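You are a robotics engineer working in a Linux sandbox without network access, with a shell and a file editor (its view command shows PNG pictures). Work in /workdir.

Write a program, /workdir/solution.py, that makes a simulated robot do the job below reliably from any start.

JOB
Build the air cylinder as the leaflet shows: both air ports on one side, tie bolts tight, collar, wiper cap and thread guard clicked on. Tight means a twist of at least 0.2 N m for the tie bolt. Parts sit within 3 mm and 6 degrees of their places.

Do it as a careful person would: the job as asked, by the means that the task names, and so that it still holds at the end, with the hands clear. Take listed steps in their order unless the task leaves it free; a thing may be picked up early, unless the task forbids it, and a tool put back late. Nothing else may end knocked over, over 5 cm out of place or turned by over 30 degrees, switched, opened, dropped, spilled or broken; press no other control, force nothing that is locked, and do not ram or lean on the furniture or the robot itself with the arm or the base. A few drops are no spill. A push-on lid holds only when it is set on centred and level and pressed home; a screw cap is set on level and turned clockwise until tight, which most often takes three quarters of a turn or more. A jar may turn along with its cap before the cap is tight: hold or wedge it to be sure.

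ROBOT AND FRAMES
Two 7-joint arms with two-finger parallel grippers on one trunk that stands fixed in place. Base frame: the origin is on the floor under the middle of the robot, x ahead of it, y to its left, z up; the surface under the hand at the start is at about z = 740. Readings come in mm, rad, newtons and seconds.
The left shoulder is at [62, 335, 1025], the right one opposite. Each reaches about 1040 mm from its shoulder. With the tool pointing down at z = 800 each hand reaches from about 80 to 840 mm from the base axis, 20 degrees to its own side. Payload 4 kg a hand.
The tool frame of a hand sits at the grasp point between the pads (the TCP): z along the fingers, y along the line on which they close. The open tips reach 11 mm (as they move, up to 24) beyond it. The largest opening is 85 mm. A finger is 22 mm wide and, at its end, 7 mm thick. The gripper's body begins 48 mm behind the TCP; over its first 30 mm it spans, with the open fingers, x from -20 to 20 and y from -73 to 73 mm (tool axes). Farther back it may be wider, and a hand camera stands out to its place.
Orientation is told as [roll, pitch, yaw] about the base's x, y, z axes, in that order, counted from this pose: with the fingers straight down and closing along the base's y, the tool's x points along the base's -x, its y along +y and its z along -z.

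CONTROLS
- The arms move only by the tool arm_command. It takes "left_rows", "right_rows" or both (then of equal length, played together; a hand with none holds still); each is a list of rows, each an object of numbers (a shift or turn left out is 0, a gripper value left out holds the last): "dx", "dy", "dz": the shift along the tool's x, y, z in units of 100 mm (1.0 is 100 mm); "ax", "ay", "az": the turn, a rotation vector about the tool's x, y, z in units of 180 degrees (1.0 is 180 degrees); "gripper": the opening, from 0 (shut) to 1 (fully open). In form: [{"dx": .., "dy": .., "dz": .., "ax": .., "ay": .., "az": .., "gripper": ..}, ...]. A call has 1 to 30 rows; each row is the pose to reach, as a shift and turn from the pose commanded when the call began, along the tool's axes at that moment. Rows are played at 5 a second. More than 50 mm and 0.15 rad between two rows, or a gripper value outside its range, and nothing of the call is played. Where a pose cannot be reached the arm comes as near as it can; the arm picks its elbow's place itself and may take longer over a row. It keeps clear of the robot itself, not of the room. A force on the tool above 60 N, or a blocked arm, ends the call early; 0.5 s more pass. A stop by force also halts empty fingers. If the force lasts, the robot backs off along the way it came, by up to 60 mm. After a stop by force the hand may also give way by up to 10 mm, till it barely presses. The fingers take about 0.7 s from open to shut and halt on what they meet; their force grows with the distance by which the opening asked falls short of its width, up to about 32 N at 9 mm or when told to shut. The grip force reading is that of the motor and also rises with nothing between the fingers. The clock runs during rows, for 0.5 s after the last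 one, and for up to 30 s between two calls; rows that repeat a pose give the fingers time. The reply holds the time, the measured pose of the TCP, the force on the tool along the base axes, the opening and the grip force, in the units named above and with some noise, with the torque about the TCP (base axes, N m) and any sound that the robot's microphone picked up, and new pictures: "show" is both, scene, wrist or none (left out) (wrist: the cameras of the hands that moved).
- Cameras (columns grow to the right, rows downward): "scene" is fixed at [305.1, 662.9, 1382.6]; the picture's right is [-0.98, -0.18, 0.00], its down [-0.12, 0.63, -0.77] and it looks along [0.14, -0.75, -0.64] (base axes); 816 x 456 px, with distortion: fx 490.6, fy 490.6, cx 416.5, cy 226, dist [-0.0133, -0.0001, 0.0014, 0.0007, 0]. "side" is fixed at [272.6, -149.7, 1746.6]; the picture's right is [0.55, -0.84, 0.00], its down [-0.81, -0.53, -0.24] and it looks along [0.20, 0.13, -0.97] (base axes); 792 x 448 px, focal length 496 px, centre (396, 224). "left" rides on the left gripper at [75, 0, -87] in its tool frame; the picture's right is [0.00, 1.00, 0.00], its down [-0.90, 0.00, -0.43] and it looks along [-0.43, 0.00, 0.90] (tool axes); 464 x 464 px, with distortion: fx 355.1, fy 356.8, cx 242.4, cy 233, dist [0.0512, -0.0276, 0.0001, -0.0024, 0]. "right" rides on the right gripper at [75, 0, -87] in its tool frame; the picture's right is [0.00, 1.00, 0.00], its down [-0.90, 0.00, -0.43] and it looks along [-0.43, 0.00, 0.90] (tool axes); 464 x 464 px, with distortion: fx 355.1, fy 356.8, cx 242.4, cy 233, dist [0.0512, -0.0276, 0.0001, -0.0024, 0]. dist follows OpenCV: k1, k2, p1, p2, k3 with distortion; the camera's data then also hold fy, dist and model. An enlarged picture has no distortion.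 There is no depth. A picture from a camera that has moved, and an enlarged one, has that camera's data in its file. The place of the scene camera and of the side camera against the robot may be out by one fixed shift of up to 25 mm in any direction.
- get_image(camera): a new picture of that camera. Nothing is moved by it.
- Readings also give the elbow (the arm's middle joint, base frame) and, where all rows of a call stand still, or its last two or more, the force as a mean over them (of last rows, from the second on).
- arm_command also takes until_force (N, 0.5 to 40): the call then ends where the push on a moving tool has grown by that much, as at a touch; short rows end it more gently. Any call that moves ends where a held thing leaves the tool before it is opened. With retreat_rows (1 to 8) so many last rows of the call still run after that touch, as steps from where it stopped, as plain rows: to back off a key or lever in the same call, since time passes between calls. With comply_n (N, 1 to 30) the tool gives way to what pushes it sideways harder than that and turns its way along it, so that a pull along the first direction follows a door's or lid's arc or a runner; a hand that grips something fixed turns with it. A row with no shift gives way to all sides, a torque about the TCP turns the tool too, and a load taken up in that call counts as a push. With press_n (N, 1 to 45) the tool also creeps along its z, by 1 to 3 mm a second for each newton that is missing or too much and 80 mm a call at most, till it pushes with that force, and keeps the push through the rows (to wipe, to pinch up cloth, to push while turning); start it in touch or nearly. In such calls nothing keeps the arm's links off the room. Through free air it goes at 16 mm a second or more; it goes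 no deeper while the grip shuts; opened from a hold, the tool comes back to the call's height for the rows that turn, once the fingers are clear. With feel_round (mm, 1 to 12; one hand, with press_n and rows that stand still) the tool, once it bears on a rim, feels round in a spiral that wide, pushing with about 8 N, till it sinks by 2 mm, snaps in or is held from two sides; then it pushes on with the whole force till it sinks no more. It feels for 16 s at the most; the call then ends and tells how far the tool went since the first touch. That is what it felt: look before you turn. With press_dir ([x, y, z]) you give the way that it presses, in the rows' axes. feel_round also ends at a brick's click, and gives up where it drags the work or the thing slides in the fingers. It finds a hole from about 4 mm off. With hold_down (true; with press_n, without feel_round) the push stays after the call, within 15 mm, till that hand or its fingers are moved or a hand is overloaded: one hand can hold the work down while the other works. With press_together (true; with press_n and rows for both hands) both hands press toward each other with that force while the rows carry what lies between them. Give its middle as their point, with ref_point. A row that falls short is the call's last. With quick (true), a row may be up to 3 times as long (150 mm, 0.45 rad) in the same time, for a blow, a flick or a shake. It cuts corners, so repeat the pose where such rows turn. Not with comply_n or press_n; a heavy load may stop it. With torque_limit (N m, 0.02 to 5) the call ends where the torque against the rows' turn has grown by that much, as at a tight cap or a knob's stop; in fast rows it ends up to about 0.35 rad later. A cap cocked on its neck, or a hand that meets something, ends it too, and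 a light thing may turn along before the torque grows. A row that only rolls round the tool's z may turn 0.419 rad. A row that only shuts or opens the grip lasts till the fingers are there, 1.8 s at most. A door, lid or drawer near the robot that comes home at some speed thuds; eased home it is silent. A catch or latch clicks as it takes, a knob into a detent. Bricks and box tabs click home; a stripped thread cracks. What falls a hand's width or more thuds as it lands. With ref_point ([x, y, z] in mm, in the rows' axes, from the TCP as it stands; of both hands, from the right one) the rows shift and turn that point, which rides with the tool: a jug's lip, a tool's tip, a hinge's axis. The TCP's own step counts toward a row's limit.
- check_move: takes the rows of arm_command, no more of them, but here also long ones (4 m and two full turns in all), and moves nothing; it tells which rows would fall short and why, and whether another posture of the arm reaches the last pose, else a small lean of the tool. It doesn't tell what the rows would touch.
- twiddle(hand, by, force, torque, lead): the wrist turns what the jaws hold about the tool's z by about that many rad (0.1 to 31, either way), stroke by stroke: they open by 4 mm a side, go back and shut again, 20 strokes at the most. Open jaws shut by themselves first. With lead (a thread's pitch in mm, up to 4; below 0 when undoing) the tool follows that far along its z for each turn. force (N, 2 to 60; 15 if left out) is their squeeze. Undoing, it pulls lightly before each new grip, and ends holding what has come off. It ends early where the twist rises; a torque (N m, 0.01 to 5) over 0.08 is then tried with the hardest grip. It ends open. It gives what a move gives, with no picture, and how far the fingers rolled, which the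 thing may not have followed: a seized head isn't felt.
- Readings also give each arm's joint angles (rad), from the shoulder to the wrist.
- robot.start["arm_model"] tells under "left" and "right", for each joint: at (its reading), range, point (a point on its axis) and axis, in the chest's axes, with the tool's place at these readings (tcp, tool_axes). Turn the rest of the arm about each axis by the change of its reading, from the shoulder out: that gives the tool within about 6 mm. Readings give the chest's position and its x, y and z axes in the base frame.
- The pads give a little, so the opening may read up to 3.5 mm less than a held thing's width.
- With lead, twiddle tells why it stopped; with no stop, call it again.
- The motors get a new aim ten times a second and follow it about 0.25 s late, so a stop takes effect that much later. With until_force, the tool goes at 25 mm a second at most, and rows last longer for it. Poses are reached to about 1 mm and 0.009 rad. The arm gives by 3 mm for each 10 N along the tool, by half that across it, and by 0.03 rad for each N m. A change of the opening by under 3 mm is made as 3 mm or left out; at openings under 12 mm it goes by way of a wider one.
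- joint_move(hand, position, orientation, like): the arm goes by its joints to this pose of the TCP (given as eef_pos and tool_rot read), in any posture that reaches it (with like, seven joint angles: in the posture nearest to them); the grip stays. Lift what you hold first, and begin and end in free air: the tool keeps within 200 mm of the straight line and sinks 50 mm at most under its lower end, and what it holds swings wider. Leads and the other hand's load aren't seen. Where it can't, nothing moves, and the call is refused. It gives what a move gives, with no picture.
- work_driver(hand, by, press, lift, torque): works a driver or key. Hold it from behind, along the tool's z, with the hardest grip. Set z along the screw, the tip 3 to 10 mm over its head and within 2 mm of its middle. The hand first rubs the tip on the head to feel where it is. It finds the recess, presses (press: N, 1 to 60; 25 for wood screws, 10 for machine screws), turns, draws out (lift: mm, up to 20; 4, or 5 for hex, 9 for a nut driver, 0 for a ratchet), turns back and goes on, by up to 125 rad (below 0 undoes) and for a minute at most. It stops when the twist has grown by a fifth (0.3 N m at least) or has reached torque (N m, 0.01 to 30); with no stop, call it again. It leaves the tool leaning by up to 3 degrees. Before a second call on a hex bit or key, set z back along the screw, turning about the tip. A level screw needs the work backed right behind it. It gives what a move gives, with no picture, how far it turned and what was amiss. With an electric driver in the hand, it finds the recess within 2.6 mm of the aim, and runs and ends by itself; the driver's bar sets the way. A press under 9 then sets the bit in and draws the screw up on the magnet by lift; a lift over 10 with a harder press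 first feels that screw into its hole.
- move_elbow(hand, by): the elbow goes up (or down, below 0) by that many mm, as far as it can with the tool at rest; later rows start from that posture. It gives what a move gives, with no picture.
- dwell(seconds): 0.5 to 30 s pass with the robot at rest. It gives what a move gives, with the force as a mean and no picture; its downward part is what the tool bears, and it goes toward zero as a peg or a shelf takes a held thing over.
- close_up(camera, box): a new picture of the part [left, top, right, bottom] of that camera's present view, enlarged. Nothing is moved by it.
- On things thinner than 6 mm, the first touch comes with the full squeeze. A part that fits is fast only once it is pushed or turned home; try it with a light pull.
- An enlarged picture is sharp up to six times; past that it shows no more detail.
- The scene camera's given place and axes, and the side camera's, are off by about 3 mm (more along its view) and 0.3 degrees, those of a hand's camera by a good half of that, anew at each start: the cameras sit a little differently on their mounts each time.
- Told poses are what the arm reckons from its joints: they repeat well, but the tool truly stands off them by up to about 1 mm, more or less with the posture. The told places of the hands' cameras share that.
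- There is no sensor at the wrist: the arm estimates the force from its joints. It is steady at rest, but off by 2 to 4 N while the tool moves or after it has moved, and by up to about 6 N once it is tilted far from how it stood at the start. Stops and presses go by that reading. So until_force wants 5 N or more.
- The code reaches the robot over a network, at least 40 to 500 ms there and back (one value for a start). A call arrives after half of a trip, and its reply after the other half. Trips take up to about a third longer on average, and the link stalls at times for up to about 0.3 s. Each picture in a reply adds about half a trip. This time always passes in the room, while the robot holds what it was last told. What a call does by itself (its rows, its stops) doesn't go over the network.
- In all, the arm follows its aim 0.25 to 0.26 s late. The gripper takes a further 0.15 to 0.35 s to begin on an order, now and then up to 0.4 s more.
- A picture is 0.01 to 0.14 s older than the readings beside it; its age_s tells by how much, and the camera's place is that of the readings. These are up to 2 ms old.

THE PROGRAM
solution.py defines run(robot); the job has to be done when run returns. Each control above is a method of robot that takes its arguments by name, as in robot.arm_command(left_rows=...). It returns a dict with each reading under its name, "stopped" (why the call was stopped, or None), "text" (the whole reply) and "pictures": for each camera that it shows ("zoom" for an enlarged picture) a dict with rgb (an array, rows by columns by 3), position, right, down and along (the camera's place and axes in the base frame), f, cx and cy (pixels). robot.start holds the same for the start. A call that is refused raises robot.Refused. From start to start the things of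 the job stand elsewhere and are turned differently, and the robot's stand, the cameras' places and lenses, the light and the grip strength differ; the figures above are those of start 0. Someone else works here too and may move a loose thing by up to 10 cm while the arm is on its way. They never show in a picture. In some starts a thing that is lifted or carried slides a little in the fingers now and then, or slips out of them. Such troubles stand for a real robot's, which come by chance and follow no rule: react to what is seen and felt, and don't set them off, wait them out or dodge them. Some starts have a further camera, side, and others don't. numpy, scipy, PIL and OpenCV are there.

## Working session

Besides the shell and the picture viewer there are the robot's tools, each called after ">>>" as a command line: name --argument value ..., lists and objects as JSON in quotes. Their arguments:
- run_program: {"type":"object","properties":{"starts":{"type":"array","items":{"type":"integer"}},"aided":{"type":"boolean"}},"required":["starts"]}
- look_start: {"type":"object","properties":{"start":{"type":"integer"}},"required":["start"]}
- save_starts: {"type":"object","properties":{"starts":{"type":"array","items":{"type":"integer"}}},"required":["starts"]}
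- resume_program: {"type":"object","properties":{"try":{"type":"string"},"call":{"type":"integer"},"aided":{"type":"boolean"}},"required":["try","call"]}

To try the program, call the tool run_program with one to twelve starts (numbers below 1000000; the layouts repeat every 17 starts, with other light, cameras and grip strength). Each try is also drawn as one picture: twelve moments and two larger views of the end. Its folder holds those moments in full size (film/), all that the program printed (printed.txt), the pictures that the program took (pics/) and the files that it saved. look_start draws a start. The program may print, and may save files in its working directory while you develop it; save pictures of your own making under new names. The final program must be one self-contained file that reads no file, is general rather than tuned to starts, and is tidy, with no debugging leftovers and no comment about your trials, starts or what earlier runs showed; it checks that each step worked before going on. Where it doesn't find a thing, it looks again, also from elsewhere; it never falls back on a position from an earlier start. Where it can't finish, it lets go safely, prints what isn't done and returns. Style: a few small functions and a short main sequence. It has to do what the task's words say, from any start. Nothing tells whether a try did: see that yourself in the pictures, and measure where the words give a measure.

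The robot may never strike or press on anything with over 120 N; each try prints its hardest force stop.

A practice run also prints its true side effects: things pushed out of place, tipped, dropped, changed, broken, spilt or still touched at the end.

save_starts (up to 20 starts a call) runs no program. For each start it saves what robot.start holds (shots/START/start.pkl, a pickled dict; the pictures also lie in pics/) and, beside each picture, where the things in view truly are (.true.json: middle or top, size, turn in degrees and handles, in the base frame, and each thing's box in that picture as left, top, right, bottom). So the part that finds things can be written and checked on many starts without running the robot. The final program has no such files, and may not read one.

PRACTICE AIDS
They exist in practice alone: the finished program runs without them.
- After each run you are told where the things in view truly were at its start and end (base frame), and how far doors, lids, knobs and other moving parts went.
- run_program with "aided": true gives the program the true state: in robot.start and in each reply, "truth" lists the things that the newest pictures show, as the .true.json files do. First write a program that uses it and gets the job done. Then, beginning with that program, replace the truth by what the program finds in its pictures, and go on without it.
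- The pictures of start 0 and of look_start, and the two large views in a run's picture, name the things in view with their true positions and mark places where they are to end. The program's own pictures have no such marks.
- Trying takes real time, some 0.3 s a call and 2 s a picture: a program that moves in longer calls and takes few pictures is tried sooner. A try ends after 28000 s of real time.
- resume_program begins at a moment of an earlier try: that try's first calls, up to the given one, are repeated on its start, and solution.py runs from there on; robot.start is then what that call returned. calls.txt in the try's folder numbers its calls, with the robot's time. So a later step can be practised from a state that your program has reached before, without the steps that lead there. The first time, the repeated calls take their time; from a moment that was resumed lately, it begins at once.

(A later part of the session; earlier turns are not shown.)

```bash
cd /workdir && cat src/d_bench.py src/e_arm.py
```

```text
# ---------------------------------------------------------------- the bench

MARGINS = (-2, 0, 2, 4, 8, 14, 24)
CROWDING = np.array([np.inf, 16, 8, 4, 2, 0.8, 0.3, 0])  # cost by the number of margins that are kept
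RACK_TOP = np.array([(-25, -43, 42), (25, -43, 42), (25, -267, 42), (-25, -267, 42)], float)
LEAFLET_FACE = np.array([(0, -210, 1), (0, 210, 1), (145, 210, 251), (145, -210, 251)], float)
RAILS = 13.7  # the barrel seal is laid out on two rails of this height
# Distinct colours come first, so that the grey parts are looked for among fewer things.
PLAIN_FIRST = ('barrel seal', 'stepped seal', 'piston seal', 'piston seal', 'bumper ring', 'wiper cap', 'thread guard',
               'collar', 'magnet ring', 'guide bush', 'head', 'base', 'piston disc', 'guide ring', 'barrel', 'piston rod',
               *['tie bolt'] * 4)


class Relief:
    """Height maps of what stands on the bench, widened by each of the margins."""
    CORNER, CELL = np.array([0, -750]), 2.0

    def __init__(self, solids):
        top = np.full((750, 600), TABLE, np.float32)
        for solid in sorted(solids, key=lambda s: s[:, 2].max()):
            cells = np.rint((solid[:, :2] - self.CORNER) / self.CELL).astype(np.int32)
            cv2.fillConvexPoly(top, cv2.convexHull(cells), float(solid[:, 2].max()))
        self.maps = [(cv2.erode if m < 0 else cv2.dilate)(top, cv2.getStructuringElement(cv2.MORPH_ELLIPSE, (abs(m) + 1,) * 2))
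                     for m in MARGINS]

    def cells(self, P):
        i, j = np.moveaxis(np.rint((P[..., :2] - self.CORNER) / self.CELL).astype(int), -1, 0)
        return j.clip(0, 749) * 600 + i.clip(0, 599)

    def room(self, P):
        """The level distance from each point to the nearest thing."""
        return self.CELL * cv2.distanceTransform((self.maps[1] <= TABLE).astype(np.uint8), cv2.DIST_L2, 5).take(self.cells(P))

    def rises(self, P, slack=np.inf):
        """For each margin: how far each set of points has to go up to keep it. `slack` caps the margin below."""
        cells = self.cells(P)
        return np.array([(top.take(cells) + np.minimum(m, slack) - P[..., 2]).max(-1) for m, top in zip(MARGINS, self.maps)])

    def crowding(self, P, slack=np.inf):
        return CROWDING[(self.rises(P, slack) <= 0.01).sum(0)]


class Bench:
    """What stands where: the furniture, the loose parts, and the cylinder as far as it is built."""

    def __init__(self):
        self.rack = self.leaflet = None
        self.loose, self.built = [], []

    @property
    def base(self):
        return self.built[0]

    def add(self, part):
        (self.built if part.name == 'base' else self.loose).append(part)

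    def remove(self, part):
        self.loose, self.built = ([p for p in parts if p is not part] for parts in (self.loose, self.built))

    def missing(self):
        known = [part.name for part in self.loose + self.built]
        return [name for name in SHAPES if known.count(name) < PLAIN_FIRST.count(name)]

    def on_rack(self, P):
        return self.rack[0] + np.asarray(P, float) @ self.rack[1].T

    def racked(self, views):
        """The bolts that stand in the rack."""
        slots = [Part('tie bolt', self.on_rack((0, -71 - 56 * k, 5.5)), self.rack[1]) for k in range(4)]
        return [bolt for score, bolt in (best_sight(views, slot, 5) for slot in slots) if score > 0.25]

    def fixtures(self):
        at, Q = self.leaflet
        slabs = [at + box((x - 2, 280 - 0.8 * x), (-212, 212), (0, 1.75 * (x + 10))) @ Q.T for x in range(0, 150, 10)]
        return slabs + [self.on_rack(box((-26, 26), ys, (0, top))) for ys, top in (((-267, -43), 42), ((-345, -267), 26))]

    def surroundings(self):
        """The stand of the barrel seal, the table's two open edges, the two walls, and the work place beyond the tape."""
        return [self.on_rack(box(*spans)) for spans in (
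            ((-26, 26), (-43, 38), (0, RAILS - 1)), ((-340, 335), (-465, -436), (0, 0.1)), ((-500, -310), (-460, 900), (0, 0.1)),
            ((-900, 500), (-800, -457), (0, 900)), ((335, 600), (-800, 900), (0, 900)),
            ((-320, 335), (460, 900), (0, 80)), ((80, 335), (460, 900), (0, 300)))]

    def solids(self, without=()):
        return self.fixtures() + [s for part in self.loose + self.built if part not in without for s in part.solids()]

    def relief(self, without=()):
        return Relief(self.solids(without) + self.surroundings() if self.rack else [])

    def beside(self, point):
        """The solids other than those that stand round this point."""
        return self.solids([part for part in self.loose + self.built if gap(part.at, point) < 10])

    def flush_with(self, goal):
        """The built parts that the fingers come down on by design when they set a part on the cylinder."""
        on_cylinder = self.built and gap(goal.at, self.base.at) < 45
        return [part for part in self.built if on_cylinder and part.name not in ('piston rod', 'tie bolt')]

    def in_front_of(self, part, height):
        """What may cover a view from above onto the part at this height."""
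        return [np.maximum(s, [-np.inf, -np.inf, height]) for s in self.solids([part]) if s[:, 2].max() > height + 1]

    def area(self):
        corners = self.on_rack([(-345, -470, 0), (335, 450, 0)])
        return tuple(zip(*corners[:, :2]))

    def free_places(self):
        return self.on_rack(list(product(range(-280, 200, 12), range(-390, 340, 12), [0])))

    def shift_cylinder(self, anchor, at, Q):
        """Takes the built parts along to where one of them has been seen."""
        spin, old = rz(heading(Q @ anchor.Q.T)), anchor.at.copy()
        for part in self.built:
            part.at, part.Q = np.append(at[:2], old[2]) + spin @ (part.at - old), spin @ part.Q

    def anchor(self):
        """The square part that is on top of the cylinder, by which it is located."""
        return [part for part in self.built if part.shape.plate][-1]

    def find_fixtures(self, views):
        at, Q, score = locate(views, RACK_TOP, (650, -90, TABLE), 240)
        if score < 0.8:
            raise Trouble('the bolt rack is not in sight')
        self.rack = at, Q
        self.leaflet = locate(views, LEAFLET_FACE, self.on_rack((100, 165, 0)), 90)[:2]

    def find(self, views, name):
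        found = [c for view in views * (name != 'tie bolt') for c in upright_candidates(view, name, TABLE, self.area())
                 if gap(c[1].at, self.rack[0]) > 35]
        if name == 'barrel seal':
            found += [c for view in views for c in upright_candidates(view, name, TABLE + RAILS, self.area())
                      if gap(c[1].at, self.rack[0]) < 25]
        score, part = max(found, key=lambda t: t[0], default=(0, None))
        return part if score > 0.4 else None

    def perches(self, area):
        """Points over an area at which the middle of a fallen part may be: just above the table or above other things."""
        P = np.stack(np.meshgrid(*(np.arange(*span, 4) for span in (*area, (TABLE + 4, TABLE + 200)))), -1).reshape(-1, 3)
        relief = Relief(self.fixtures()[-2:] + [s for part in self.loose + self.built for s in part.solids()])
        return P[P[:, 2] < relief.maps[-1].take(relief.cells(P)) + 28]

    def lookalikes(self, name):
        """The solids of the known things that could be taken for this part."""
        shape, parts = SHAPES[name], self.loose + self.built
        if shape.colour is METAL:
            return self.solids() + self.surroundings()[:3]
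        return (self.fixtures()[:-2] + [p.solids()[-1] for p in parts if p.shape.plate]
                + [s for p in parts if hue_match(np.array([*p.shape.colour, 0]), shape) > 0.1 for s in p.solids()])

    def hints(self, views, name):
        """The places at which a part that does not stand on the table is most likely to be."""
        views, found = [view.hide_only(self.lookalikes(name)) for view in views], []
        if name not in LONG:
            return blobs(views, name, self.perches(self.area()))
        for _, part in settled(views, long_guesses(views, name, self.area())):
            found += [part.middle] * all(gap(part.middle, other) > 50 for other in found)
        return found[:3]

    def identify(self, views, name, near):
        """The pose in which close views of a place show a part best, and its score. Standing on the table is favoured."""
        views, area = [view.hide_only(self.lookalikes(name)) for view in views], [(x - 90, x + 90) for x in near[:2]]
        if name in LONG:
            guesses = long_guesses(views, name, area)
        else:
            middle = blobs(views, name, self.perches(area))[0]
            guesses = short_guesses([view.hide_only(self.in_front_of(None, middle[2] + 6)) for view in views], name, middle)
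        found = [(score, part) for score, part in settled(views, guesses) if np.vstack(part.solids())[:, 2].min() > TABLE - 6]
        for view in views * (name != 'tie bolt'):
            found += [(1.2 * agreement(views, part), part) for _, part in upright_candidates(view, name, TABLE, area, 1)]
        score, part = max(found, key=lambda t: t[0], default=(0, None))
        if part and part.shape.plate:
            face_port(views[0], part)
        elif part and name == 'barrel' and part.Q[2, 2] < 0:
            part.reverse()
        return score, part

    def follow_cylinder(self, views):
        """Looks for the cylinder if it does not stand where it stood."""
        anchor = self.anchor()
        if best_sight(views, anchor, 4)[0] < 0.3:
            found = [c for view in views for c in upright_candidates(view, anchor.name, anchor.at[2], self.area())]
            score, seen = max((c for c in found if gap(c[1].at, anchor.at) < 130), key=lambda t: t[0], default=(0, None))
            if score > 0.3:
                self.shift_cylinder(anchor, seen.at, seen.Q)

    def update(self, views, afresh):
        """Confirms the known parts, and looks for the others standing on the table."""
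        def hide(solids):
            for view in views:
                view.hide(solids)

        if self.rack is None:
            self.find_fixtures(views)
        hide(self.fixtures()[:-2])
        if self.built:
            self.follow_cylinder(views)
        known, doubtful, self.loose = self.loose, [], self.racked(views)
        for part in [part for part in known if part.gauge is not KNOB and not (afresh and part.upright)]:
            score, moved = best_sight(views, part, 4)
            (self.loose if score > 0.4 else doubtful).append(moved if score > 0.4 else part)
        wanted = list(PLAIN_FIRST)
        for part in self.loose + self.built:
            hide(part.solids())
            wanted.remove(part.name)
        for name in wanted:
            if name != 'barrel seal':
                hide(self.fixtures()[-2:] + self.surroundings()[:1])
            part = self.find(views, name) or next((p for p in doubtful if p.name == name and p not in self.loose), None)
            if part:
                self.add(part)
                hide(part.solids())


# ---------------------------------------------------------------- the arms

CAMERA = np.array([75.0, 0.0, -87.0])
OPTICS = np.array([[0, 1, 0], [-0.9024, 0, -0.431], [-0.431, 0, 0.9024]])  # the camera's right, down and along
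UPPER_ARM, FOREARM, WRIST, EASY_REACH = 420.8, 314.3, 309.5, 722
SHOULDER_TORQUE = 33.8  # N m, the most that leaves enough for lifting
OPEN = 85


def tip(opening):
    """How far the finger tips stand beyond the TCP."""
    return np.sqrt(57.15 ** 2 - (opening / 2 - 5.5) ** 2) - 32.25


def gripper(opening, end, step=np.inf, inset=0):
    """Solids of the hand in the tool frame, with the finger tips at `end`."""
    w = opening / 2
    finger = ((11, w + inset, w + 8, end - 14, end), (11, w + inset, w + 13, end - 38, end - 14), (18, w + inset, w + 30, -48, end - 36),
              (18, 42, 50 + 0.55 * w, -66, -48), (18, 42, 66 + 0.17 * w, -96, -66))
    body = ((-20, 20), (-42, 42), (-103, -48)), ((-55, -27), (-18, 18), (-121, -85)), ((65, 99), (-15, 15), (-119, -85))
    wrist = box((30, 77), (-48, 48), (-165, -140), 2 * step), np.vstack([circle(r, z) for r, z in (
        (38, -103), (38, -140), (46, -170), (46, -220), (50, -290), (50, -360))])
    return ([box((-x, x), (side * a, side * b), (low, high), step) for x, a, b, low, high in finger for side in (-1, 1)]
            + [box(*spans, step) for spans in body] + list(wrist))


class Arm:
    """An arm with its gripper and camera.

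    `load` is the part that it holds, in the tool frame, at the opening `hold`; `release` is the opening that lets it go;
    `source` is that part as it lay, with the pose in which it was gripped.
    """

    def __init__(self, robot, hand):
        self.robot, self.hand, side = robot, hand, 1 if hand == 'left' else -1
        self.shoulder = robot.start['chest position'] + np.array([60, 330 * side, 0])
        self.rest, self.other_rest = np.array([240, 330 * side, 1120]), np.array([240, -330 * side, 1120])
        self.signs = np.array([-side, 1, side, 1, side, 1, side])
        self.lens, self.correction, self.grey = robot.start['pictures'][hand], np.zeros(6), None
        self.load, self.hold, self.release, self.source = None, 0, OPEN, None
        self.sounds, self.mishaps, self.mount = '', [], LEVEL
        self.read(robot.start)
        self.mount = self.poses(self.joints[None])[1][0].T @ self.R

    def read(self, reply, aim=None):
        """Takes in a reply. `aim` is the pose that was commanded, and is kept unless the tool has not got there."""
        self.at = np.array(reply[self.hand + '_eef_pos'])
        self.R = Rotation.from_euler('xyz', reply[self.hand + '_tool_rot']).as_matrix() @ DOWN
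        self.aim = aim if aim and not reply['stopped'] and np.linalg.norm(aim[0] - self.at) < 2.5 else (self.at, self.R)
        self.joints, self.width = reply[self.hand + '_joint angles'] * self.signs, reply[self.hand + '_width']
        self.sounds += str(reply.get('heard', ''))
        if self.load and self.width < self.hold - 4:
            name = self.load.name
            self.grip(min(self.hold + 8, OPEN))
            raise Trouble(f'the {name} slipped out of the fingers')
        return reply['stopped'] or ''

    def poses(self, joints):
        """The tool poses for rows of joint angles."""
        upper = Rotation.from_euler('ZYZ', joints[:, :3])
        fore = upper * Rotation.from_euler('Y', joints[:, 3:4])
        R = (fore * Rotation.from_euler('ZYZ', joints[:, 4:])).as_matrix() @ self.mount
        return self.shoulder + UPPER_ARM * upper.apply(UP) + FOREARM * fore.apply(UP) + WRIST * R[..., 2], R

    def posture(self, at, R):
        """The joint angles, elbow up, for one tool pose or for many."""
        d = at - WRIST * R[..., 2] - self.shoulder
        elbow = np.arccos(np.clip(((d * d).sum(-1) - UPPER_ARM ** 2 - FOREARM ** 2) / (2 * UPPER_ARM * FOREARM), -1, 1))
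        swing = np.arctan2(d[..., 1], d[..., 0])
        lift = np.arctan2(gap(d, 0), d[..., 2]) - np.arctan2(FOREARM * np.sin(elbow), UPPER_ARM + FOREARM * np.cos(elbow))
        fore = Rotation.from_euler('ZY', np.stack([swing, lift + elbow], -1))
        wrist = (fore.inv() * Rotation.from_matrix(R @ self.mount.T)).as_euler('ZYZ')
        return np.concatenate([np.stack([swing, lift, 0 * lift, elbow], -1), wrist], -1)

    def elbow(self, at, R):
        return self.shoulder + UPPER_ARM * Rotation.from_euler('ZY', self.posture(at, R)[..., :2]).apply(UP)

    def strain(self, at, R, weight=0):
        """Zero for a comfortable pose, more near the arm's limits and where it has had a mishap, infinite beyond the limits."""
        elbow, twist, bend, roll = np.moveaxis(abs(self.posture(at, R)[..., 3:]), -1, 0)
        wrist = at - WRIST * R[..., 2]
        apart = np.minimum(gap(at, self.other_rest), gap(wrist, self.other_rest))
        torque = (30.6 * gap(wrist, self.shoulder) + (10 + weight) * gap(at, self.shoulder)) / 1000
        room = np.array([elbow - 0.25, 2.5 - elbow, (2.8 - twist) / 3, (bend - 0.25) / 1.5, 1.97 - bend, (2.8 - roll) / 1.5,
                         apart / 300 - 0.7, (SHOULDER_TORQUE - torque) / 5])
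        mishaps = sum((gap(at, place) < 40) & ((R * axes).sum((-2, -1)) > 2.85) for place, axes in self.mishaps)
        return np.where(room.min(0) > 0, 2 * np.maximum(0, 0.4 - room).sum(0) + mishaps, np.inf)

    def mishap(self, text):
        """A trouble that may be due to the present pose, which is less liked from now on."""
        self.mishaps.append((self.at, self.R))
        return Trouble(text)

    def within_reach(self, at, R):
        """The orientation tipped, wrist toward the shoulder, until the arm reaches the place in it."""
        for _ in range(2):
            d = at - WRIST * R[..., 2] - self.shoulder
            axis, excess = np.cross(R[..., 2], unit(d)), np.linalg.norm(d, axis=-1) - EASY_REACH
            R = turn(axis * np.clip(excess / WRIST / (axis * axis).sum(-1), 0, 0.5)[..., None]) @ R
        return R

    def play(self, path, opening=None, **options):
        """Runs through tool poses, and returns why it stopped early, if it did."""
        for first in range(0, len(path), 30):
            rows, (start, axes) = [], self.aim
            for at, R in path[first:first + 30]:
                shift, spin = (at - start) @ axes / 100, Rotation.from_matrix(axes.T @ R).as_rotvec() / np.pi
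                rows.append(dict(zip(('dx', 'dy', 'dz', 'ax', 'ay', 'az'), [*shift.tolist(), *spin.tolist()])))
            if opening is not None:
                rows[0]['gripper'] = min(float(opening) / OPEN, 1.0)
            reply = self.robot.arm_command(**{self.hand + '_rows': rows}, **options)
            stopped = self.read(reply, (at, R))
            if stopped:
                return stopped
        return ''

    def move(self, at, R=None, step=40, touch=None, opening=None):
        """Goes straight to a pose. With `touch` (N) it stops on contact, and tells whether it did.

        The force reading wanders, so a contact far from the goal counts only when it is met twice.
        """
        R, met = self.aim[1] if R is None else R, np.inf
        for _ in range(5):
            start, axes = self.aim
            spin = Rotation.from_matrix(R @ axes.T).as_rotvec()
            n = int(max(np.linalg.norm(at - start) / step, np.linalg.norm(spin) / 0.14)) + 1
            path = [(start + (at - start) * k / n, turn(spin * k / n) @ axes) for k in [*range(1, n + 1), n]]
            stopped = self.play(path, opening, **({'until_force': touch} if touch else {}))
            short = np.linalg.norm(at - self.at)
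            if touch and 'force' in stopped:
                if short < 9 or short > met - 4:
                    return True
                met = short
            elif stopped and 'held thing' not in stopped:
                raise self.mishap(stopped)
            elif not stopped and (short < 2.5 or touch and short < 6):
                return short >= 2.5 and touch < 10
        raise self.mishap(f'the {self.hand} hand falls short of its goal')

    def jump(self, at, R, joints, splits=2):
        """Goes to a pose by the joints; in stages, and at last in straight steps, if the swing is refused."""
        try:
            stopped = self.read(self.robot.joint_move(
                hand=self.hand, position=at.tolist(), like=(joints * self.signs).tolist(),
                orientation=Rotation.from_matrix(R @ DOWN).as_euler('xyz').tolist()), (at, R))
        except self.robot.Refused:
            way = np.linspace(self.joints, joints, 5)[1:]
            poses = list(zip(*self.poses(way)))
            if splits:
                self.jump(*poses[1], way[1], splits - 1)
                return self.jump(at, R, joints, splits - 1)
            for pose in poses[:-1] + [(at, R)]:
                self.move(*pose)
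            return
        if stopped and 'held thing' not in stopped:
            raise self.mishap(stopped)
        if stopped:
            self.jump(at, R, joints)

    def rise(self, height):
        self.move(self.aim[0] + height * UP, step=8)

    def grip(self, opening):
        self.load = None
        self.play([self.aim] * 4, opening)

    def let_go(self):
        self.grip(self.release)
        self.rise(25)

    def press(self, force, **options):
        """Pushes straight down with a steady force."""
        self.play([self.aim] * 9, press_n=force, press_dir=(-UP @ self.R).tolist(), **options)
        self.aim = self.at, self.R

    def carry(self, part):
        """Takes note of where the held part is."""
        self.load = Part(part.name, (part.at - self.at) @ self.R, self.R.T @ part.Q)

    def held(self):
        return Part(self.load.name, self.at + self.R @ self.load.at, self.R @ self.load.Q)

    def solids(self):
        return [self.at + solid @ self.R.T for solid in gripper(self.width, tip(self.width) + 1)[:11]]

    def picture(self):
        return View(self.robot.get_image(camera=self.hand)['pictures'][self.hand], self.correction).hide_hand(self.solids())

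    def zoom(self, points, margin):
        """An enlarged picture of these points and of so many mm round them."""
        d = ((points - self.at) @ self.R - CAMERA) @ OPTICS.T
        scale, side = self.lens['f'] / d[:, 2:].clip(20), len(self.lens['rgb']) - 1
        uv = [self.lens['cx'], self.lens['cy']] + scale * d[:, :2]
        low, high = (uv - margin * scale).min(0).clip(0, side), (uv + margin * scale).max(0).clip(0, side)
        size = int(max(side / 6, *(high - low)))
        left, top = ((low + high - size) / 2).clip(0, side - size).astype(int).tolist()
        reply = self.robot.close_up(camera=self.hand, box=[left, top, left + size, top + size])
        return View(reply['pictures']['zoom'], self.correction, self.grey).hide_hand(self.solids())
```

```bash
cd /workdir && cat src/f_plan.py
```

```text
# ---------------------------------------------------------------- planning

@dataclass(frozen=True)
class Recipe:
    """How a part is held and set in. Heights count from its underside."""
    width: float            # between the pads while it is held
    tips: float = 1         # height of the finger tips
    aim: float = 0          # how far above its seat it is brought before it is let go
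    slop: float = 2         # how much higher than that it may come to rest
    free: float = 0         # the height on the cylinder from which it may be left to slide down
    squeeze: float = 0      # the opening that is asked for to hold it
    lean: float = 0.6       # the most that the hand may lean
    sides: tuple = ()       # heights at which it may also be held from the side
    inside: float = 0       # for a soft ring that is held by its bore: the opening at which the fingers are free in it
    weight: float = 0       # N
    clicks: bool = False


GRIP_ON_KNOB = 153
RECIPES = {
    'base': Recipe(80, 15, lean=0.75, weight=12),
    'barrel seal': Recipe(31, 0.5, aim=3, slop=8, squeeze=35, lean=0, inside=26),
    'bumper ring': Recipe(31, aim=6.5, squeeze=31, lean=0.45),
    'piston rod': Recipe(16, 131, aim=-4, slop=14, sides=(110, 85), weight=4),
    'piston seal': Recipe(48.8, free=84, lean=0.75),
    'guide ring': Recipe(48.8, free=84, lean=0.75),
    'magnet ring': Recipe(47, free=84, lean=0.75),
    'piston disc': Recipe(48.3, free=180),
    'collar': Recipe(28, aim=2, free=180, clicks=True),
    'barrel': Recipe(57, 79, free=58, sides=(70,)),
    'stepped seal': Recipe(20.6, 0.5, aim=3.5, slop=6, squeeze=24.6, lean=0, inside=17.6),
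    'head': Recipe(34, 28, aim=-2, slop=5, lean=0.45, weight=4.5),
    'tie bolt': Recipe(24.8, 141, aim=-2, slop=8, sides=(GRIP_ON_KNOB,)),
    'guide bush': Recipe(23.2, 18, aim=-2, slop=4.5, sides=(22,)),
    'wiper cap': Recipe(32.4, 2, aim=5, slop=6, clicks=True),
    'thread guard': Recipe(19, 4, aim=8, slop=6, clicks=True),
}
# Further holds on a fallen part, which only serve to set it down elsewhere.
SPARE_HOLDS = {
    'bumper ring': Recipe(31, squeeze=31, sides=(9,)),
    'piston seal': Recipe(48.8, sides=(9,)),
    'guide ring': Recipe(48.8, sides=(9,)),
    'magnet ring': Recipe(47, sides=(8,)),
    'piston disc': Recipe(48.3, sides=(8,)),
    'collar': Recipe(28, sides=(10,)),
    'barrel': Recipe(57, 79, sides=(48,)),
    'tie bolt': Recipe(6, 141, lean=-1, sides=(115, 85, 55)),
    'guide bush': Recipe(23.2, 18, sides=(14,)),
    'wiper cap': Recipe(32.4, 2, sides=(1, 6.5, 12)),
    'thread guard': Recipe(19, 4, sides=(4, 9, 13.5)),
}
ELBOW_ROOM = 115  # kept between the elbow and the wall on the right
CRUISE = 960  # things are carried above this height


def spread(name, recipe):
    """The opening with which a part is approached and let go."""
    return recipe.inside or min(OPEN, max(recipe.width, 2 * SHAPES[name].face[1] * (recipe.tips < 2)) + 14)


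@lru_cache(None)
def cloud(opening, width):
    """Points on the hand, and for each the clearance that it should keep below itself."""
    P = np.vstack(gripper(opening, tip(width), 8, 3))
    return P, 0.15 * (tip(width) - P[:, 2])


def upright_grasp(name, lean, tips, width):
    """A part in the frame of a hand that leans over it, with the fingers' lowest corner at height `tips`.

    The part's axis runs through the middle of what the pads cover of it.
    """
    R, side, slope = tool(0, lean), np.copysign(1, lean), np.tan(abs(lean)) + 1e-9
    depth = 0.6 * min(SHAPES[name].height - tips, 20)
    inward = (min(depth / slope, 22 / np.cos(lean) - depth * slope) - depth * slope) / 2
    return Part(name, (R @ [11 * side, 0, tip(width)] + [side * inward, 0, -tips]) @ R, R.T)


def grasps(name, recipe):
    """The ways to hold a part, with their costs. One that is pressed on while it is held needs a nearly upright hand."""
    most = 0.15 if recipe.clicks and not recipe.free else recipe.lean
    found = [(0, upright_grasp(name, lean, recipe.tips, recipe.width))
             for lean in (0, 0.07, -0.07, 0.15, -0.15, 0.3, -0.3, 0.45, -0.45, 0.6, -0.6, 0.75, -0.75) if abs(lean) <= most]
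    for depth, height, lean, side in product((7, 3), recipe.sides, np.radians(np.arange(30, 140, 15)), (-1, 1)):
        R = tool(0, side * lean)
        found.append((3.5 - depth / 2, Part(name, np.array([0, 0, tip(recipe.width) - depth]) - height * UP @ R, R.T)))
    return found


def shows_tip(grasp):
    """Whether the camera sees the far end of a bolt that is held like this, past its knob."""
    end, knob = (unit(grasp.point([0, 0, height]) - CAMERA) for height in (0, GRIP_ON_KNOB))
    return end @ OPTICS[2] > 0.87 and end @ knob < np.cos(0.2)


def tool_pose(grasp, part, spin=LEVEL):
    """Where the tool is while it has this grasp on the part, for one spin about the part's axis or for many."""
    R = part.Q @ spin @ grasp.Q.T
    return part.at - R @ grasp.at, R


def placed(points, at, R):
    return at[..., None, :] + points @ np.swapaxes(R, -1, -2)


def way_up(arm, at, R, points, floor):
    """Poses that take the points straight up above `floor`, tipped where the arm's reach ends."""
    height = np.maximum(floor - placed(points, at, R)[..., 2].min(-1), 0)[..., None]
    return [(at + share * height * UP, arm.within_reach(at + share * height * UP, R)) for share in (0.25, 0.5, 0.75, 1)]


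def effort(arm, relief, at, R, hand, lift=0, load=None):
    """The cost of working at each of these tool poses, of rising from it by `lift`, and of the way on up."""
    weight = RECIPES[load.name].weight if load else 0
    cost = 1.5 * np.arccos(np.clip(-R[:, 2, 2], -1, 1)) + arm.strain(at, R, weight) + arm.strain(at + lift * UP, R, weight)
    cost += relief.crowding(arm.elbow(at, R)[:, None] - [0, ELBOW_ROOM, 0]) + np.where(abs(R[:, 2, 1]) < 0.3, 0, np.inf)
    k = np.isfinite(cost)
    if k.any():
        points = np.vstack([hand[0][::2], *(load.solids() if load else [])])
        way = way_up(arm, (at + lift * UP)[k], R[k], points, CRUISE)
        crowding = relief.crowding(placed(hand[0], at[k], R[k]), hand[1])
        for stop, tipped in way:
            angle = np.linalg.norm(tipped[..., 2] - R[k, :, 2], axis=1)
            if angle.max() > 0.01:
                crowding = np.maximum(crowding, np.where(angle > 0.01, relief.crowding(placed(points, stop, tipped)), 0))
        cost[k] += crowding + angle + arm.strain(stop, tipped) / 2
    return cost


def clearing(part):
    """How far above the grasp the hand looks at a part, which is also how far it first lifts it."""
    return max(50, part.shape.height - RECIPES[part.name].tips + 25) if part.upright else 70


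@dataclass
class Plan:
    cost: float
    arm: Arm = None
    recipe: Recipe = None
    grasp: Part = None
    spin: np.ndarray = None  # about the part's axis, between its pose in the grasp and its goal
    rise: float = 0          # how far above its aim the part is let go, for the hand to stay off the rod


def plan_carry(cell, part, goal, entry, recipe):
    """The cheapest way to carry a part to `goal`, coming down from the height `entry`."""
    bench, hand = cell.bench, cloud(spread(part.name, recipe), recipe.width)
    spins = np.array([rz(a) for a in ((0, np.pi) if part.name == 'base' else SPINS)])
    around, beside = bench.relief([part]), bench.relief([part] + bench.flush_with(goal))
    best, aim = Plan(np.inf), goal.raised(max(recipe.aim, 0))
    for (dislike, grasp), arm in product(grasps(part.name, recipe), cell.arms):
        if goal.gauge is KNOB and not shows_tip(grasp):
            continue
        take = dislike + effort(arm, around, *tool_pose(grasp, part, spins), hand, clearing(part), grasp)
        if take.min() >= best.cost:
            continue
        at, R = tool_pose(grasp, aim, spins)
        rises = beside.rises(placed(hand[0][hand[0][:, 2] < -47], at, R)).clip(0)[..., None] * bool(recipe.free)
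        rise, clear = rises[3], np.minimum(rises[-1], rises[3] + 20)
        put = effort(arm, beside, at + clear * UP, R, hand, np.maximum(entry + 12 - aim.at[2] - clear, 0), grasp)
        put += (0.01 * rise + 8 * (rise > max(TABLE + recipe.free - aim.at[2], 0)))[:, 0]
        i, j = [(take + put).argmin()] * 2 if part.shape.plate else (take.argmin(), put.argmin())
        cost = take[i] + put[j] + cell.change_over(arm)
        if cost < best.cost:
            best = Plan(cost, arm, recipe, Part(part.name, grasp.at, grasp.Q @ spins[i].T), spins[j] @ spins[i].T, rise[j, 0])
    return best


def plan_look(cell, arms, target, yaws, leans, distances):
    """The cost, the arm and the tool pose of the best view of a point."""
    choices = list(product(yaws, leans, distances))
    R = np.array([tool(yaw, lean) for yaw, lean, _ in choices])
    at = np.array([target - Rk @ (CAMERA + distance * OPTICS[2]) for Rk, (_, _, distance) in zip(R, choices)])
    liking = np.array([abs(lean - leans[0]) * 5 + abs(distance - distances[0]) / 80 for _, lean, distance in choices])
    relief, eyes = cell.bench.relief(), at + R @ CAMERA
    in_way = Relief(cell.bench.beside(target)).rises(np.linspace(target, eyes, 40, axis=1)[:, 8:])[5] > 0
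    costs = np.array([effort(arm, relief, at, R, cloud(OPEN, OPEN)) + liking + 4 * in_way + cell.change_over(arm) for arm in arms])
    i, k = np.unravel_index(costs.argmin(), costs.shape)
    return costs[i, k], arms[i], at[k], R[k]


def remoteness(cell, places):
    """How far beyond the comfortable reach of both arms these places lie."""
    near, far = np.sort([gap(places, arm.shoulder) for arm in cell.arms], 0)
    return np.maximum(0, far - 620) + 3 * np.maximum(0, near - 610)


def free_spots(cell, part, Q):
    """Clear places on the table for a part in this orientation, the best first, with their costs."""
    places, relief, r = cell.bench.free_places(), cell.bench.relief([part]), 0.7 * part.shape.radius
    outline = np.vstack([box((-r, r), (-r, r), (0, part.shape.height), 14), *part.shape.hulls]) @ Q.T
    room = relief.room(places[:, None] + outline).min(1)
    costs = np.where(room > 8, 60 / room.clip(1, 70) + remoteness(cell, places) / 15 + gap(places, [450, 0, 0]) / 300, np.inf)
    spots, underside = [], (np.vstack(part.shape.hulls) @ Q.T)[:, 2].min()
    while len(spots) < 3 and np.isfinite(costs.min()):
        k = costs.argmin()
        spots.append((costs[k], Part(part.name, places[k] - underside * UP, Q)))
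        costs[gap(places, places[k]) < 50] = np.inf
    return spots


def plan_aside(cell, part):
    """The cheapest way to carry a part to a clear place, and that place.

    It is stood up there if it can be. A ring may be let go aslant, to fall flat; other parts may be laid down.
    """
    slant = np.pi / 2 if part.shape.height > part.shape.radius or tilt(part.Q) > 2 else 0.6
    poses = [(0, rz(heading(part.Q)))] * (part.name != 'tie bolt')
    poses += [(12 + 3 * np.cos(yaw), rz(yaw) @ ry(slant)) for yaw in SPINS[::6] if not part.upright]
    recipes = [replace(RECIPES[part.name], aim=0, free=0, clicks=False)]
    recipes += [SPARE_HOLDS[part.name]] if part.name in SPARE_HOLDS and not part.upright else []
    best = np.inf, Plan(np.inf), None
    for dislike, Q in sorted(poses, key=lambda t: t[0]):
        for (cost, goal), recipe in product(free_spots(cell, part, Q), recipes):
            if dislike + cost < best[0]:
                plan = plan_carry(cell, part, goal.raised(1), TABLE, recipe)
                best = min(best, (dislike + cost + plan.cost, plan, goal), key=lambda t: t[0])
    return best[1:]
```

```bash
cd /workdir && cat src/g_moves.py
```

```text
# ---------------------------------------------------------------- moving and looking

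class Cell:
    """The robot at its bench. One arm works at a time while the other one rests."""

    def __init__(self, robot):
        self.robot, self.bench = robot, Bench()
        self.arms = Arm(robot, 'left'), Arm(robot, 'right')
        self.faults = Trouble, robot.Refused
        self.views = []      # those of the last survey
        self.witness = None  # the arm that last located the cylinder; the two arms reckon a little differently

    def change_over(self, arm):
        return 0.5 * (gap(arm.at, arm.rest) < 10)

    def park(self, but=None):
        for arm in self.arms[::-1]:
            if arm is not but and gap(arm.at, arm.rest) > 10:
                self.swing(arm, arm.rest, tool(np.pi), None if arm.load else OPEN)

    def travel(self, arm, at, R, opening=None):
        self.park(but=arm)
        self.swing(arm, at, R, opening)

    def swing(self, arm, at, R, opening):
        """Goes up, across by the joints on a path that is clear, and carefully down to a pose."""
        relief = self.bench.relief()
        points = np.vstack([cloud(OPEN, 0)[0][::3], *(arm.load.solids() if arm.load else [])])

        def route(at, R, floor, inward):
            way = way_up(arm, at, R, points, floor)
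            top, tipped = way[-1]
            inside = top + inward * unit(([400, 0, 0] - top) * [1, 1, 0])
            return (way[-1:] if np.allclose(tipped, R) else way) + [(inside, tipped)] * (inward > 0)

        for floor, inward in ((CRUISE, 0), (CRUISE + 40, 0), (CRUISE + 40, 60), (CRUISE + 80, 90)):
            for stop, tipped in route(*arm.aim, floor, inward):
                if np.linalg.norm(stop - arm.at) > 3:
                    arm.move(stop, tipped)
            *down, top = route(at, R, floor, inward)
            if relief.crowding(placed(points, *arm.poses(np.linspace(arm.joints, arm.posture(*top), 24)))).max() < 1:
                break
        arm.jump(*top, arm.posture(*top))
        for pose in down[::-1] + [(at, R)]:
            if arm.move(*pose, touch=12, opening=opening):
                raise arm.mishap('something is in the way of the hand')


def survey(cell, count):
    """Pictures the bench from above with both hands, and takes note of what stands where.

    Surveys in a row are made from different places, and every other one trusts nothing that was found before.
    """
    R, views, shift = tool(np.pi, -0.445), [], ((0, 0), (-50, 60), (20, -50))[count % 3]
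    cell.park()
    for arm, places in zip(cell.arms, (((450, 180), (700, 180), (450, -80)), ((700, -100), (720, -360), (450, -350)))):
        for place in places:
            at = np.append(np.add(place, shift), 1190) - R @ CAMERA
            cell.travel(arm, at, arm.within_reach(at, R), OPEN)
            views.append(arm.picture())
        arm.grey = np.median([view.grey for view in views[-3:]], 0)
    cell.views = views
    cell.bench.update(views, afresh=count % 2)


def examine(cell, name, near):
    """Looks at a place from three sides. Returns the part in whatever pose it has there, or None."""
    rounds = [[plan_look(cell, [arm], near, yaws[:6], (0.1, 0.3, -0.1, -0.3), (300, 340, 380)) for yaws in np.split(SPINS, 3)]
              for arm in cell.arms]
    views = []
    for cost, arm, at, R in min(rounds, key=lambda looks: sum(min(look[0], 30) for look in looks)):
        if np.isfinite(cost):
            cell.travel(arm, at, R, OPEN)
            views.append(arm.zoom(near[None], 130))
    score, part = cell.bench.identify(views, name, near) if views else (0, None)
    return part if score > 0.22 else None


def retrieve(cell, name):
    """Finds out where and how the loose parts of this name lie, after one may have been dropped or knocked over."""
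    bench = cell.bench
    doubtful = [part for part in bench.loose if part.name == name and part.gauge is not KNOB]
    for part in doubtful[:]:
        bench.remove(part)
        seen = examine(cell, name, part.middle)
        if seen:
            bench.add(seen)
            doubtful.remove(part)
    for near in bench.hints(cell.views, name) if name in bench.missing() else []:
        seen = name in bench.missing() and examine(cell, name, near)
        if seen:
            bench.add(seen)
    for part in doubtful:
        if name in bench.missing():
            bench.add(part)


def look(cell, arm, part, reach, play):
    """A close look at a part: its pose, how well that fits, and the picture."""
    view = arm.zoom(part.showpiece(), reach + 4)
    view.hide(cell.bench.in_front_of(part, part.point([0, 0, part.shape.face[2]])[2]))
    view.hide(arm.held().solids() if arm.load else [])
    at, Q, score = view.fit(part.gauge, part.at, part.Q, reach, play)
    return Part(part.name, at, Q), score, view


def locate_cylinder(cell, arm):
    """Measures where the cylinder stands, if the arm's camera has enough of it in sight."""
    anchor = cell.bench.anchor()
    seen, score, view = look(cell, arm, anchor, 6, (2, 2, 0.4, 0, 0, 0.03))
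    if view.in_sight(anchor) > 0.2:
        if score < 0.3:
            raise Trouble('the cylinder does not stand where it stood')
        cell.bench.shift_cylinder(anchor, seen.at, seen.Q)
        cell.witness = arm


def view_cylinder(cell, arms, target, yaws=SPINS):
    """Brings the camera of one of the arms to bear on a point of the cylinder, locates it, and returns that arm."""
    _, arm, at, R = plan_look(cell, arms, target, yaws, (0.3, 0.15, 0.45, 0), (210, 250, 290, 330))
    cell.travel(arm, at, R, OPEN)
    locate_cylinder(cell, arm)
    return arm


def calibrate(cell, arm):
    """Finds how the arm's camera truly sits on its mount, by looking at one part from four sides."""
    def plan(part):
        return [plan_look(cell, [arm], part.point([0, 0, part.shape.face[2]]), SPINS[6 * k:6 * k + 5], (0, 0.2, -0.2, -0.4),
                          np.array([0, 30, -30, 70]) + (190, 260)[k % 2]) for k in range(4)]

    def misses(x):
        spots = []
        for picture, spot in sightings:
            told, true = View(picture), View(picture, x[:6])
            spots.append(true.eye + true.axes @ told.axes.T @ (spot - told.eye) - x[6:])
        return np.r_[np.ravel(spots) / 0.2, x[:3] / 2, x[3:6] / 0.25, (x[8] - part.point(mark)[2]) / 0.5]

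    parts = [p for p in cell.bench.built + cell.bench.loose if p.name in ('base', 'head', 'piston disc', 'guide ring', 'magnet ring')]
    part = min(parts, key=lambda p: max(gap(p.at, arm.shoulder), 560) + 150 * (not p.shape.plate))
    mark, sightings, arm.correction = [0, 0, part.shape.face[2]], [], np.zeros(6)
    for cost, _, at, R in plan(part):
        if np.isfinite(cost):
            cell.travel(arm, at, R, OPEN)
            seen, score, view = look(cell, arm, part, 9, (3, 3, 3, 0.003, 0.003, 0.05))
            if score < 0.2:
                raise Trouble(f'the {part.name} is not where it was')
            sightings.append((view.told, seen.point(mark)))
    if len(sightings) < 3:
        raise Trouble(f'the {part.name} cannot be seen from enough sides')
    arm.correction = least_squares(misses, np.r_[np.zeros(6), sightings[0][1]]).x[:6]


def measure_load(arm):
    """Measures how the held part sits in the fingers."""
    part = arm.held()
    soft = RECIPES[part.name].squeeze and not RECIPES[part.name].inside
    squash = arm.R @ np.diag([1, (arm.width / 2 + 0.4) / part.shape.radius if soft else 1, 1]) @ arm.R.T
    play = (1.5, 1, 1.5, 0, 0, 0) if part.gauge is KNOB else (1.5, 1, 1.5, 0.015, 0.05, 0.015)
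    view = arm.zoom(part.showpiece(), 10)
    at, Q, score = view.fit(part.gauge, part.at, squash @ part.Q, 5, play, 4.5, arm.R)
    if score * (colour_match(view, Part(part.name, at, Q)) if RECIPES[part.name].squeeze else 0.4) < 0.1:
        raise Trouble(f'the {part.name} is not seen in the fingers')
    arm.carry(Part(part.name, at, Rotation.from_matrix(np.linalg.solve(squash, Q)).as_matrix()))
    if part.gauge is KNOB:
        measure_tip(arm)


def measure_tip(arm):
    """Measures where a held bolt points to. Its tip is seen against three backgrounds, so that their edges don't mislead."""
    home, layers = arm.aim[0], []
    for shift in (45, -45, 0):
        arm.move(home + shift * arm.R[:, 1])
        bolt = arm.held()
        view = arm.zoom(bolt.point([(0, 0, 0), (0, 0, 20)]), 20)
        layers.append(view.rgb)
    view.layers, knob = layers, bolt.point([0, 0, GRIP_ON_KNOB])
    for shape, reach in ((bolt.shape, 15), (THREAD, 7)):
        end, score = view.search(shape, bolt.at, bolt.Q, reach, pivot=GRIP_ON_KNOB)
        bolt.Q = turn(np.cross(bolt.Q[:, 2], unit(knob - end))) @ bolt.Q
        bolt.at = knob - GRIP_ON_KNOB * bolt.Q[:, 2]
    if score < 0.2:
        raise Trouble('the tip of the bolt is not seen')
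    arm.carry(bolt)


def pick(cell, part, plan):
    """Looks at a part once more from close by, grips it and lifts it."""
    arm, recipe, lift = plan.arm, plan.recipe, clearing(part) * UP
    at, R = tool_pose(plan.grasp, part)
    arm.release = spread(part.name, recipe)
    cell.travel(arm, at + lift, R, arm.release - 4 * bool(recipe.inside))
    play = (2, 2, 0.3, 0, 0, 0.05 * bool(part.shape.plate)) if tilt(part.Q) < 0.01 else (2, 2, 1, 0.04, 0.04, 0.04)
    seen, score, view = look(cell, arm, part, 8, play)
    if score * colour_match(view, seen) < 0.12:
        raise Trouble(f'the {part.name} is not where it was')
    part.at, part.Q = seen.at, seen.Q
    at, R = tool_pose(plan.grasp, part)
    arm.move(at + lift - 10 * UP, R)
    if arm.move(at - 4 * bool(recipe.inside) * UP, step=4, touch=6) and arm.at[2] > at[2] + 2.5:
        raise arm.mishap(f'the fingers do not get down round the {part.name}')
    arm.grip(recipe.squeeze)
    if abs(arm.width - max(recipe.width, recipe.squeeze)) > 2.5 + 0.06 * recipe.width:
        arm.grip(arm.release)
        raise arm.mishap(f'the fingers missed the {part.name}')
    cell.bench.remove(part)
    arm.carry(part)
    arm.hold, arm.source = arm.width, (part, arm.at, arm.R)
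    arm.move(at + 20 * UP, step=5)
    arm.move(at + lift, step=15)


def lower(arm, height, slop):
    """Lowers the held part to a height, feeling for the hole if it meets a rim. Tells whether it got near enough."""
    for feel in (False,) if arm.load.name == 'tie bolt' else (False, True):
        if feel:
            arm.press(8, feel_round=4)
        arm.move(arm.aim[0] - max(arm.held().at[2] - height, 0) * UP, step=3, touch=6)
        if arm.held().at[2] < height + slop:
            return True
    return False


def put(cell, plan, goal, entry):
    """Lowers the held part from the height `entry` to the pose that `goal()` gives, and lets go of it."""
    arm, recipe, name = plan.arm, plan.recipe, plan.arm.load.name

    def pose(height):
        return tool_pose(arm.load, goal().raised(height - goal().at[2]), plan.spin)

    cell.travel(arm, *pose(entry + 12))
    for _ in range(3):
        if goal().upright:
            measure_load(arm)
        if cell.bench.flush_with(goal()):
            locate_cylinder(cell, arm)
        aim = goal().at[2] + recipe.aim + plan.rise
        arm.move(*pose(max(entry, aim) + 5), step=15)
        if lower(arm, aim, recipe.slop + plan.rise / 2):
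            break
        arm.rise(entry + 12 - arm.held().at[2])
    else:
        raise Trouble(f'the {name} does not go in')
    if recipe.clicks and not recipe.free:
        arm.press(25)
    arm.let_go()


def set_aside(cell, part, plan, goal):
    """Carries a part to another place on the table."""
    pick(cell, part, plan)
    put(cell, replace(plan, recipe=replace(plan.recipe, aim=-3, slop=8 if goal.upright else 20)), lambda: goal, goal.at[2])
    cell.bench.add(goal if goal.upright else examine(cell, goal.name, goal.middle) or goal)


def put_back(cell):
    """Returns whatever is held to where it was taken from, as it was gripped or else as it has been seen since."""
    for arm in cell.arms:
        if arm.load:
            part, *gripped = arm.source
            for at, R in (gripped, tool_pose(arm.load, part)):
                cell.travel(arm, at + clearing(part) * UP, R)
                if lower(arm, part.at[2] - 3, 12):
                    break
            cell.bench.add(part)
            arm.let_go()


def set_down(cell):
    """Lowers whatever is still held onto what is below it."""
    for arm in cell.arms:
        if arm.load:
            arm.move(arm.at - (arm.held().at[2] - TABLE) * UP, step=5, touch=6)
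            arm.let_go()
```

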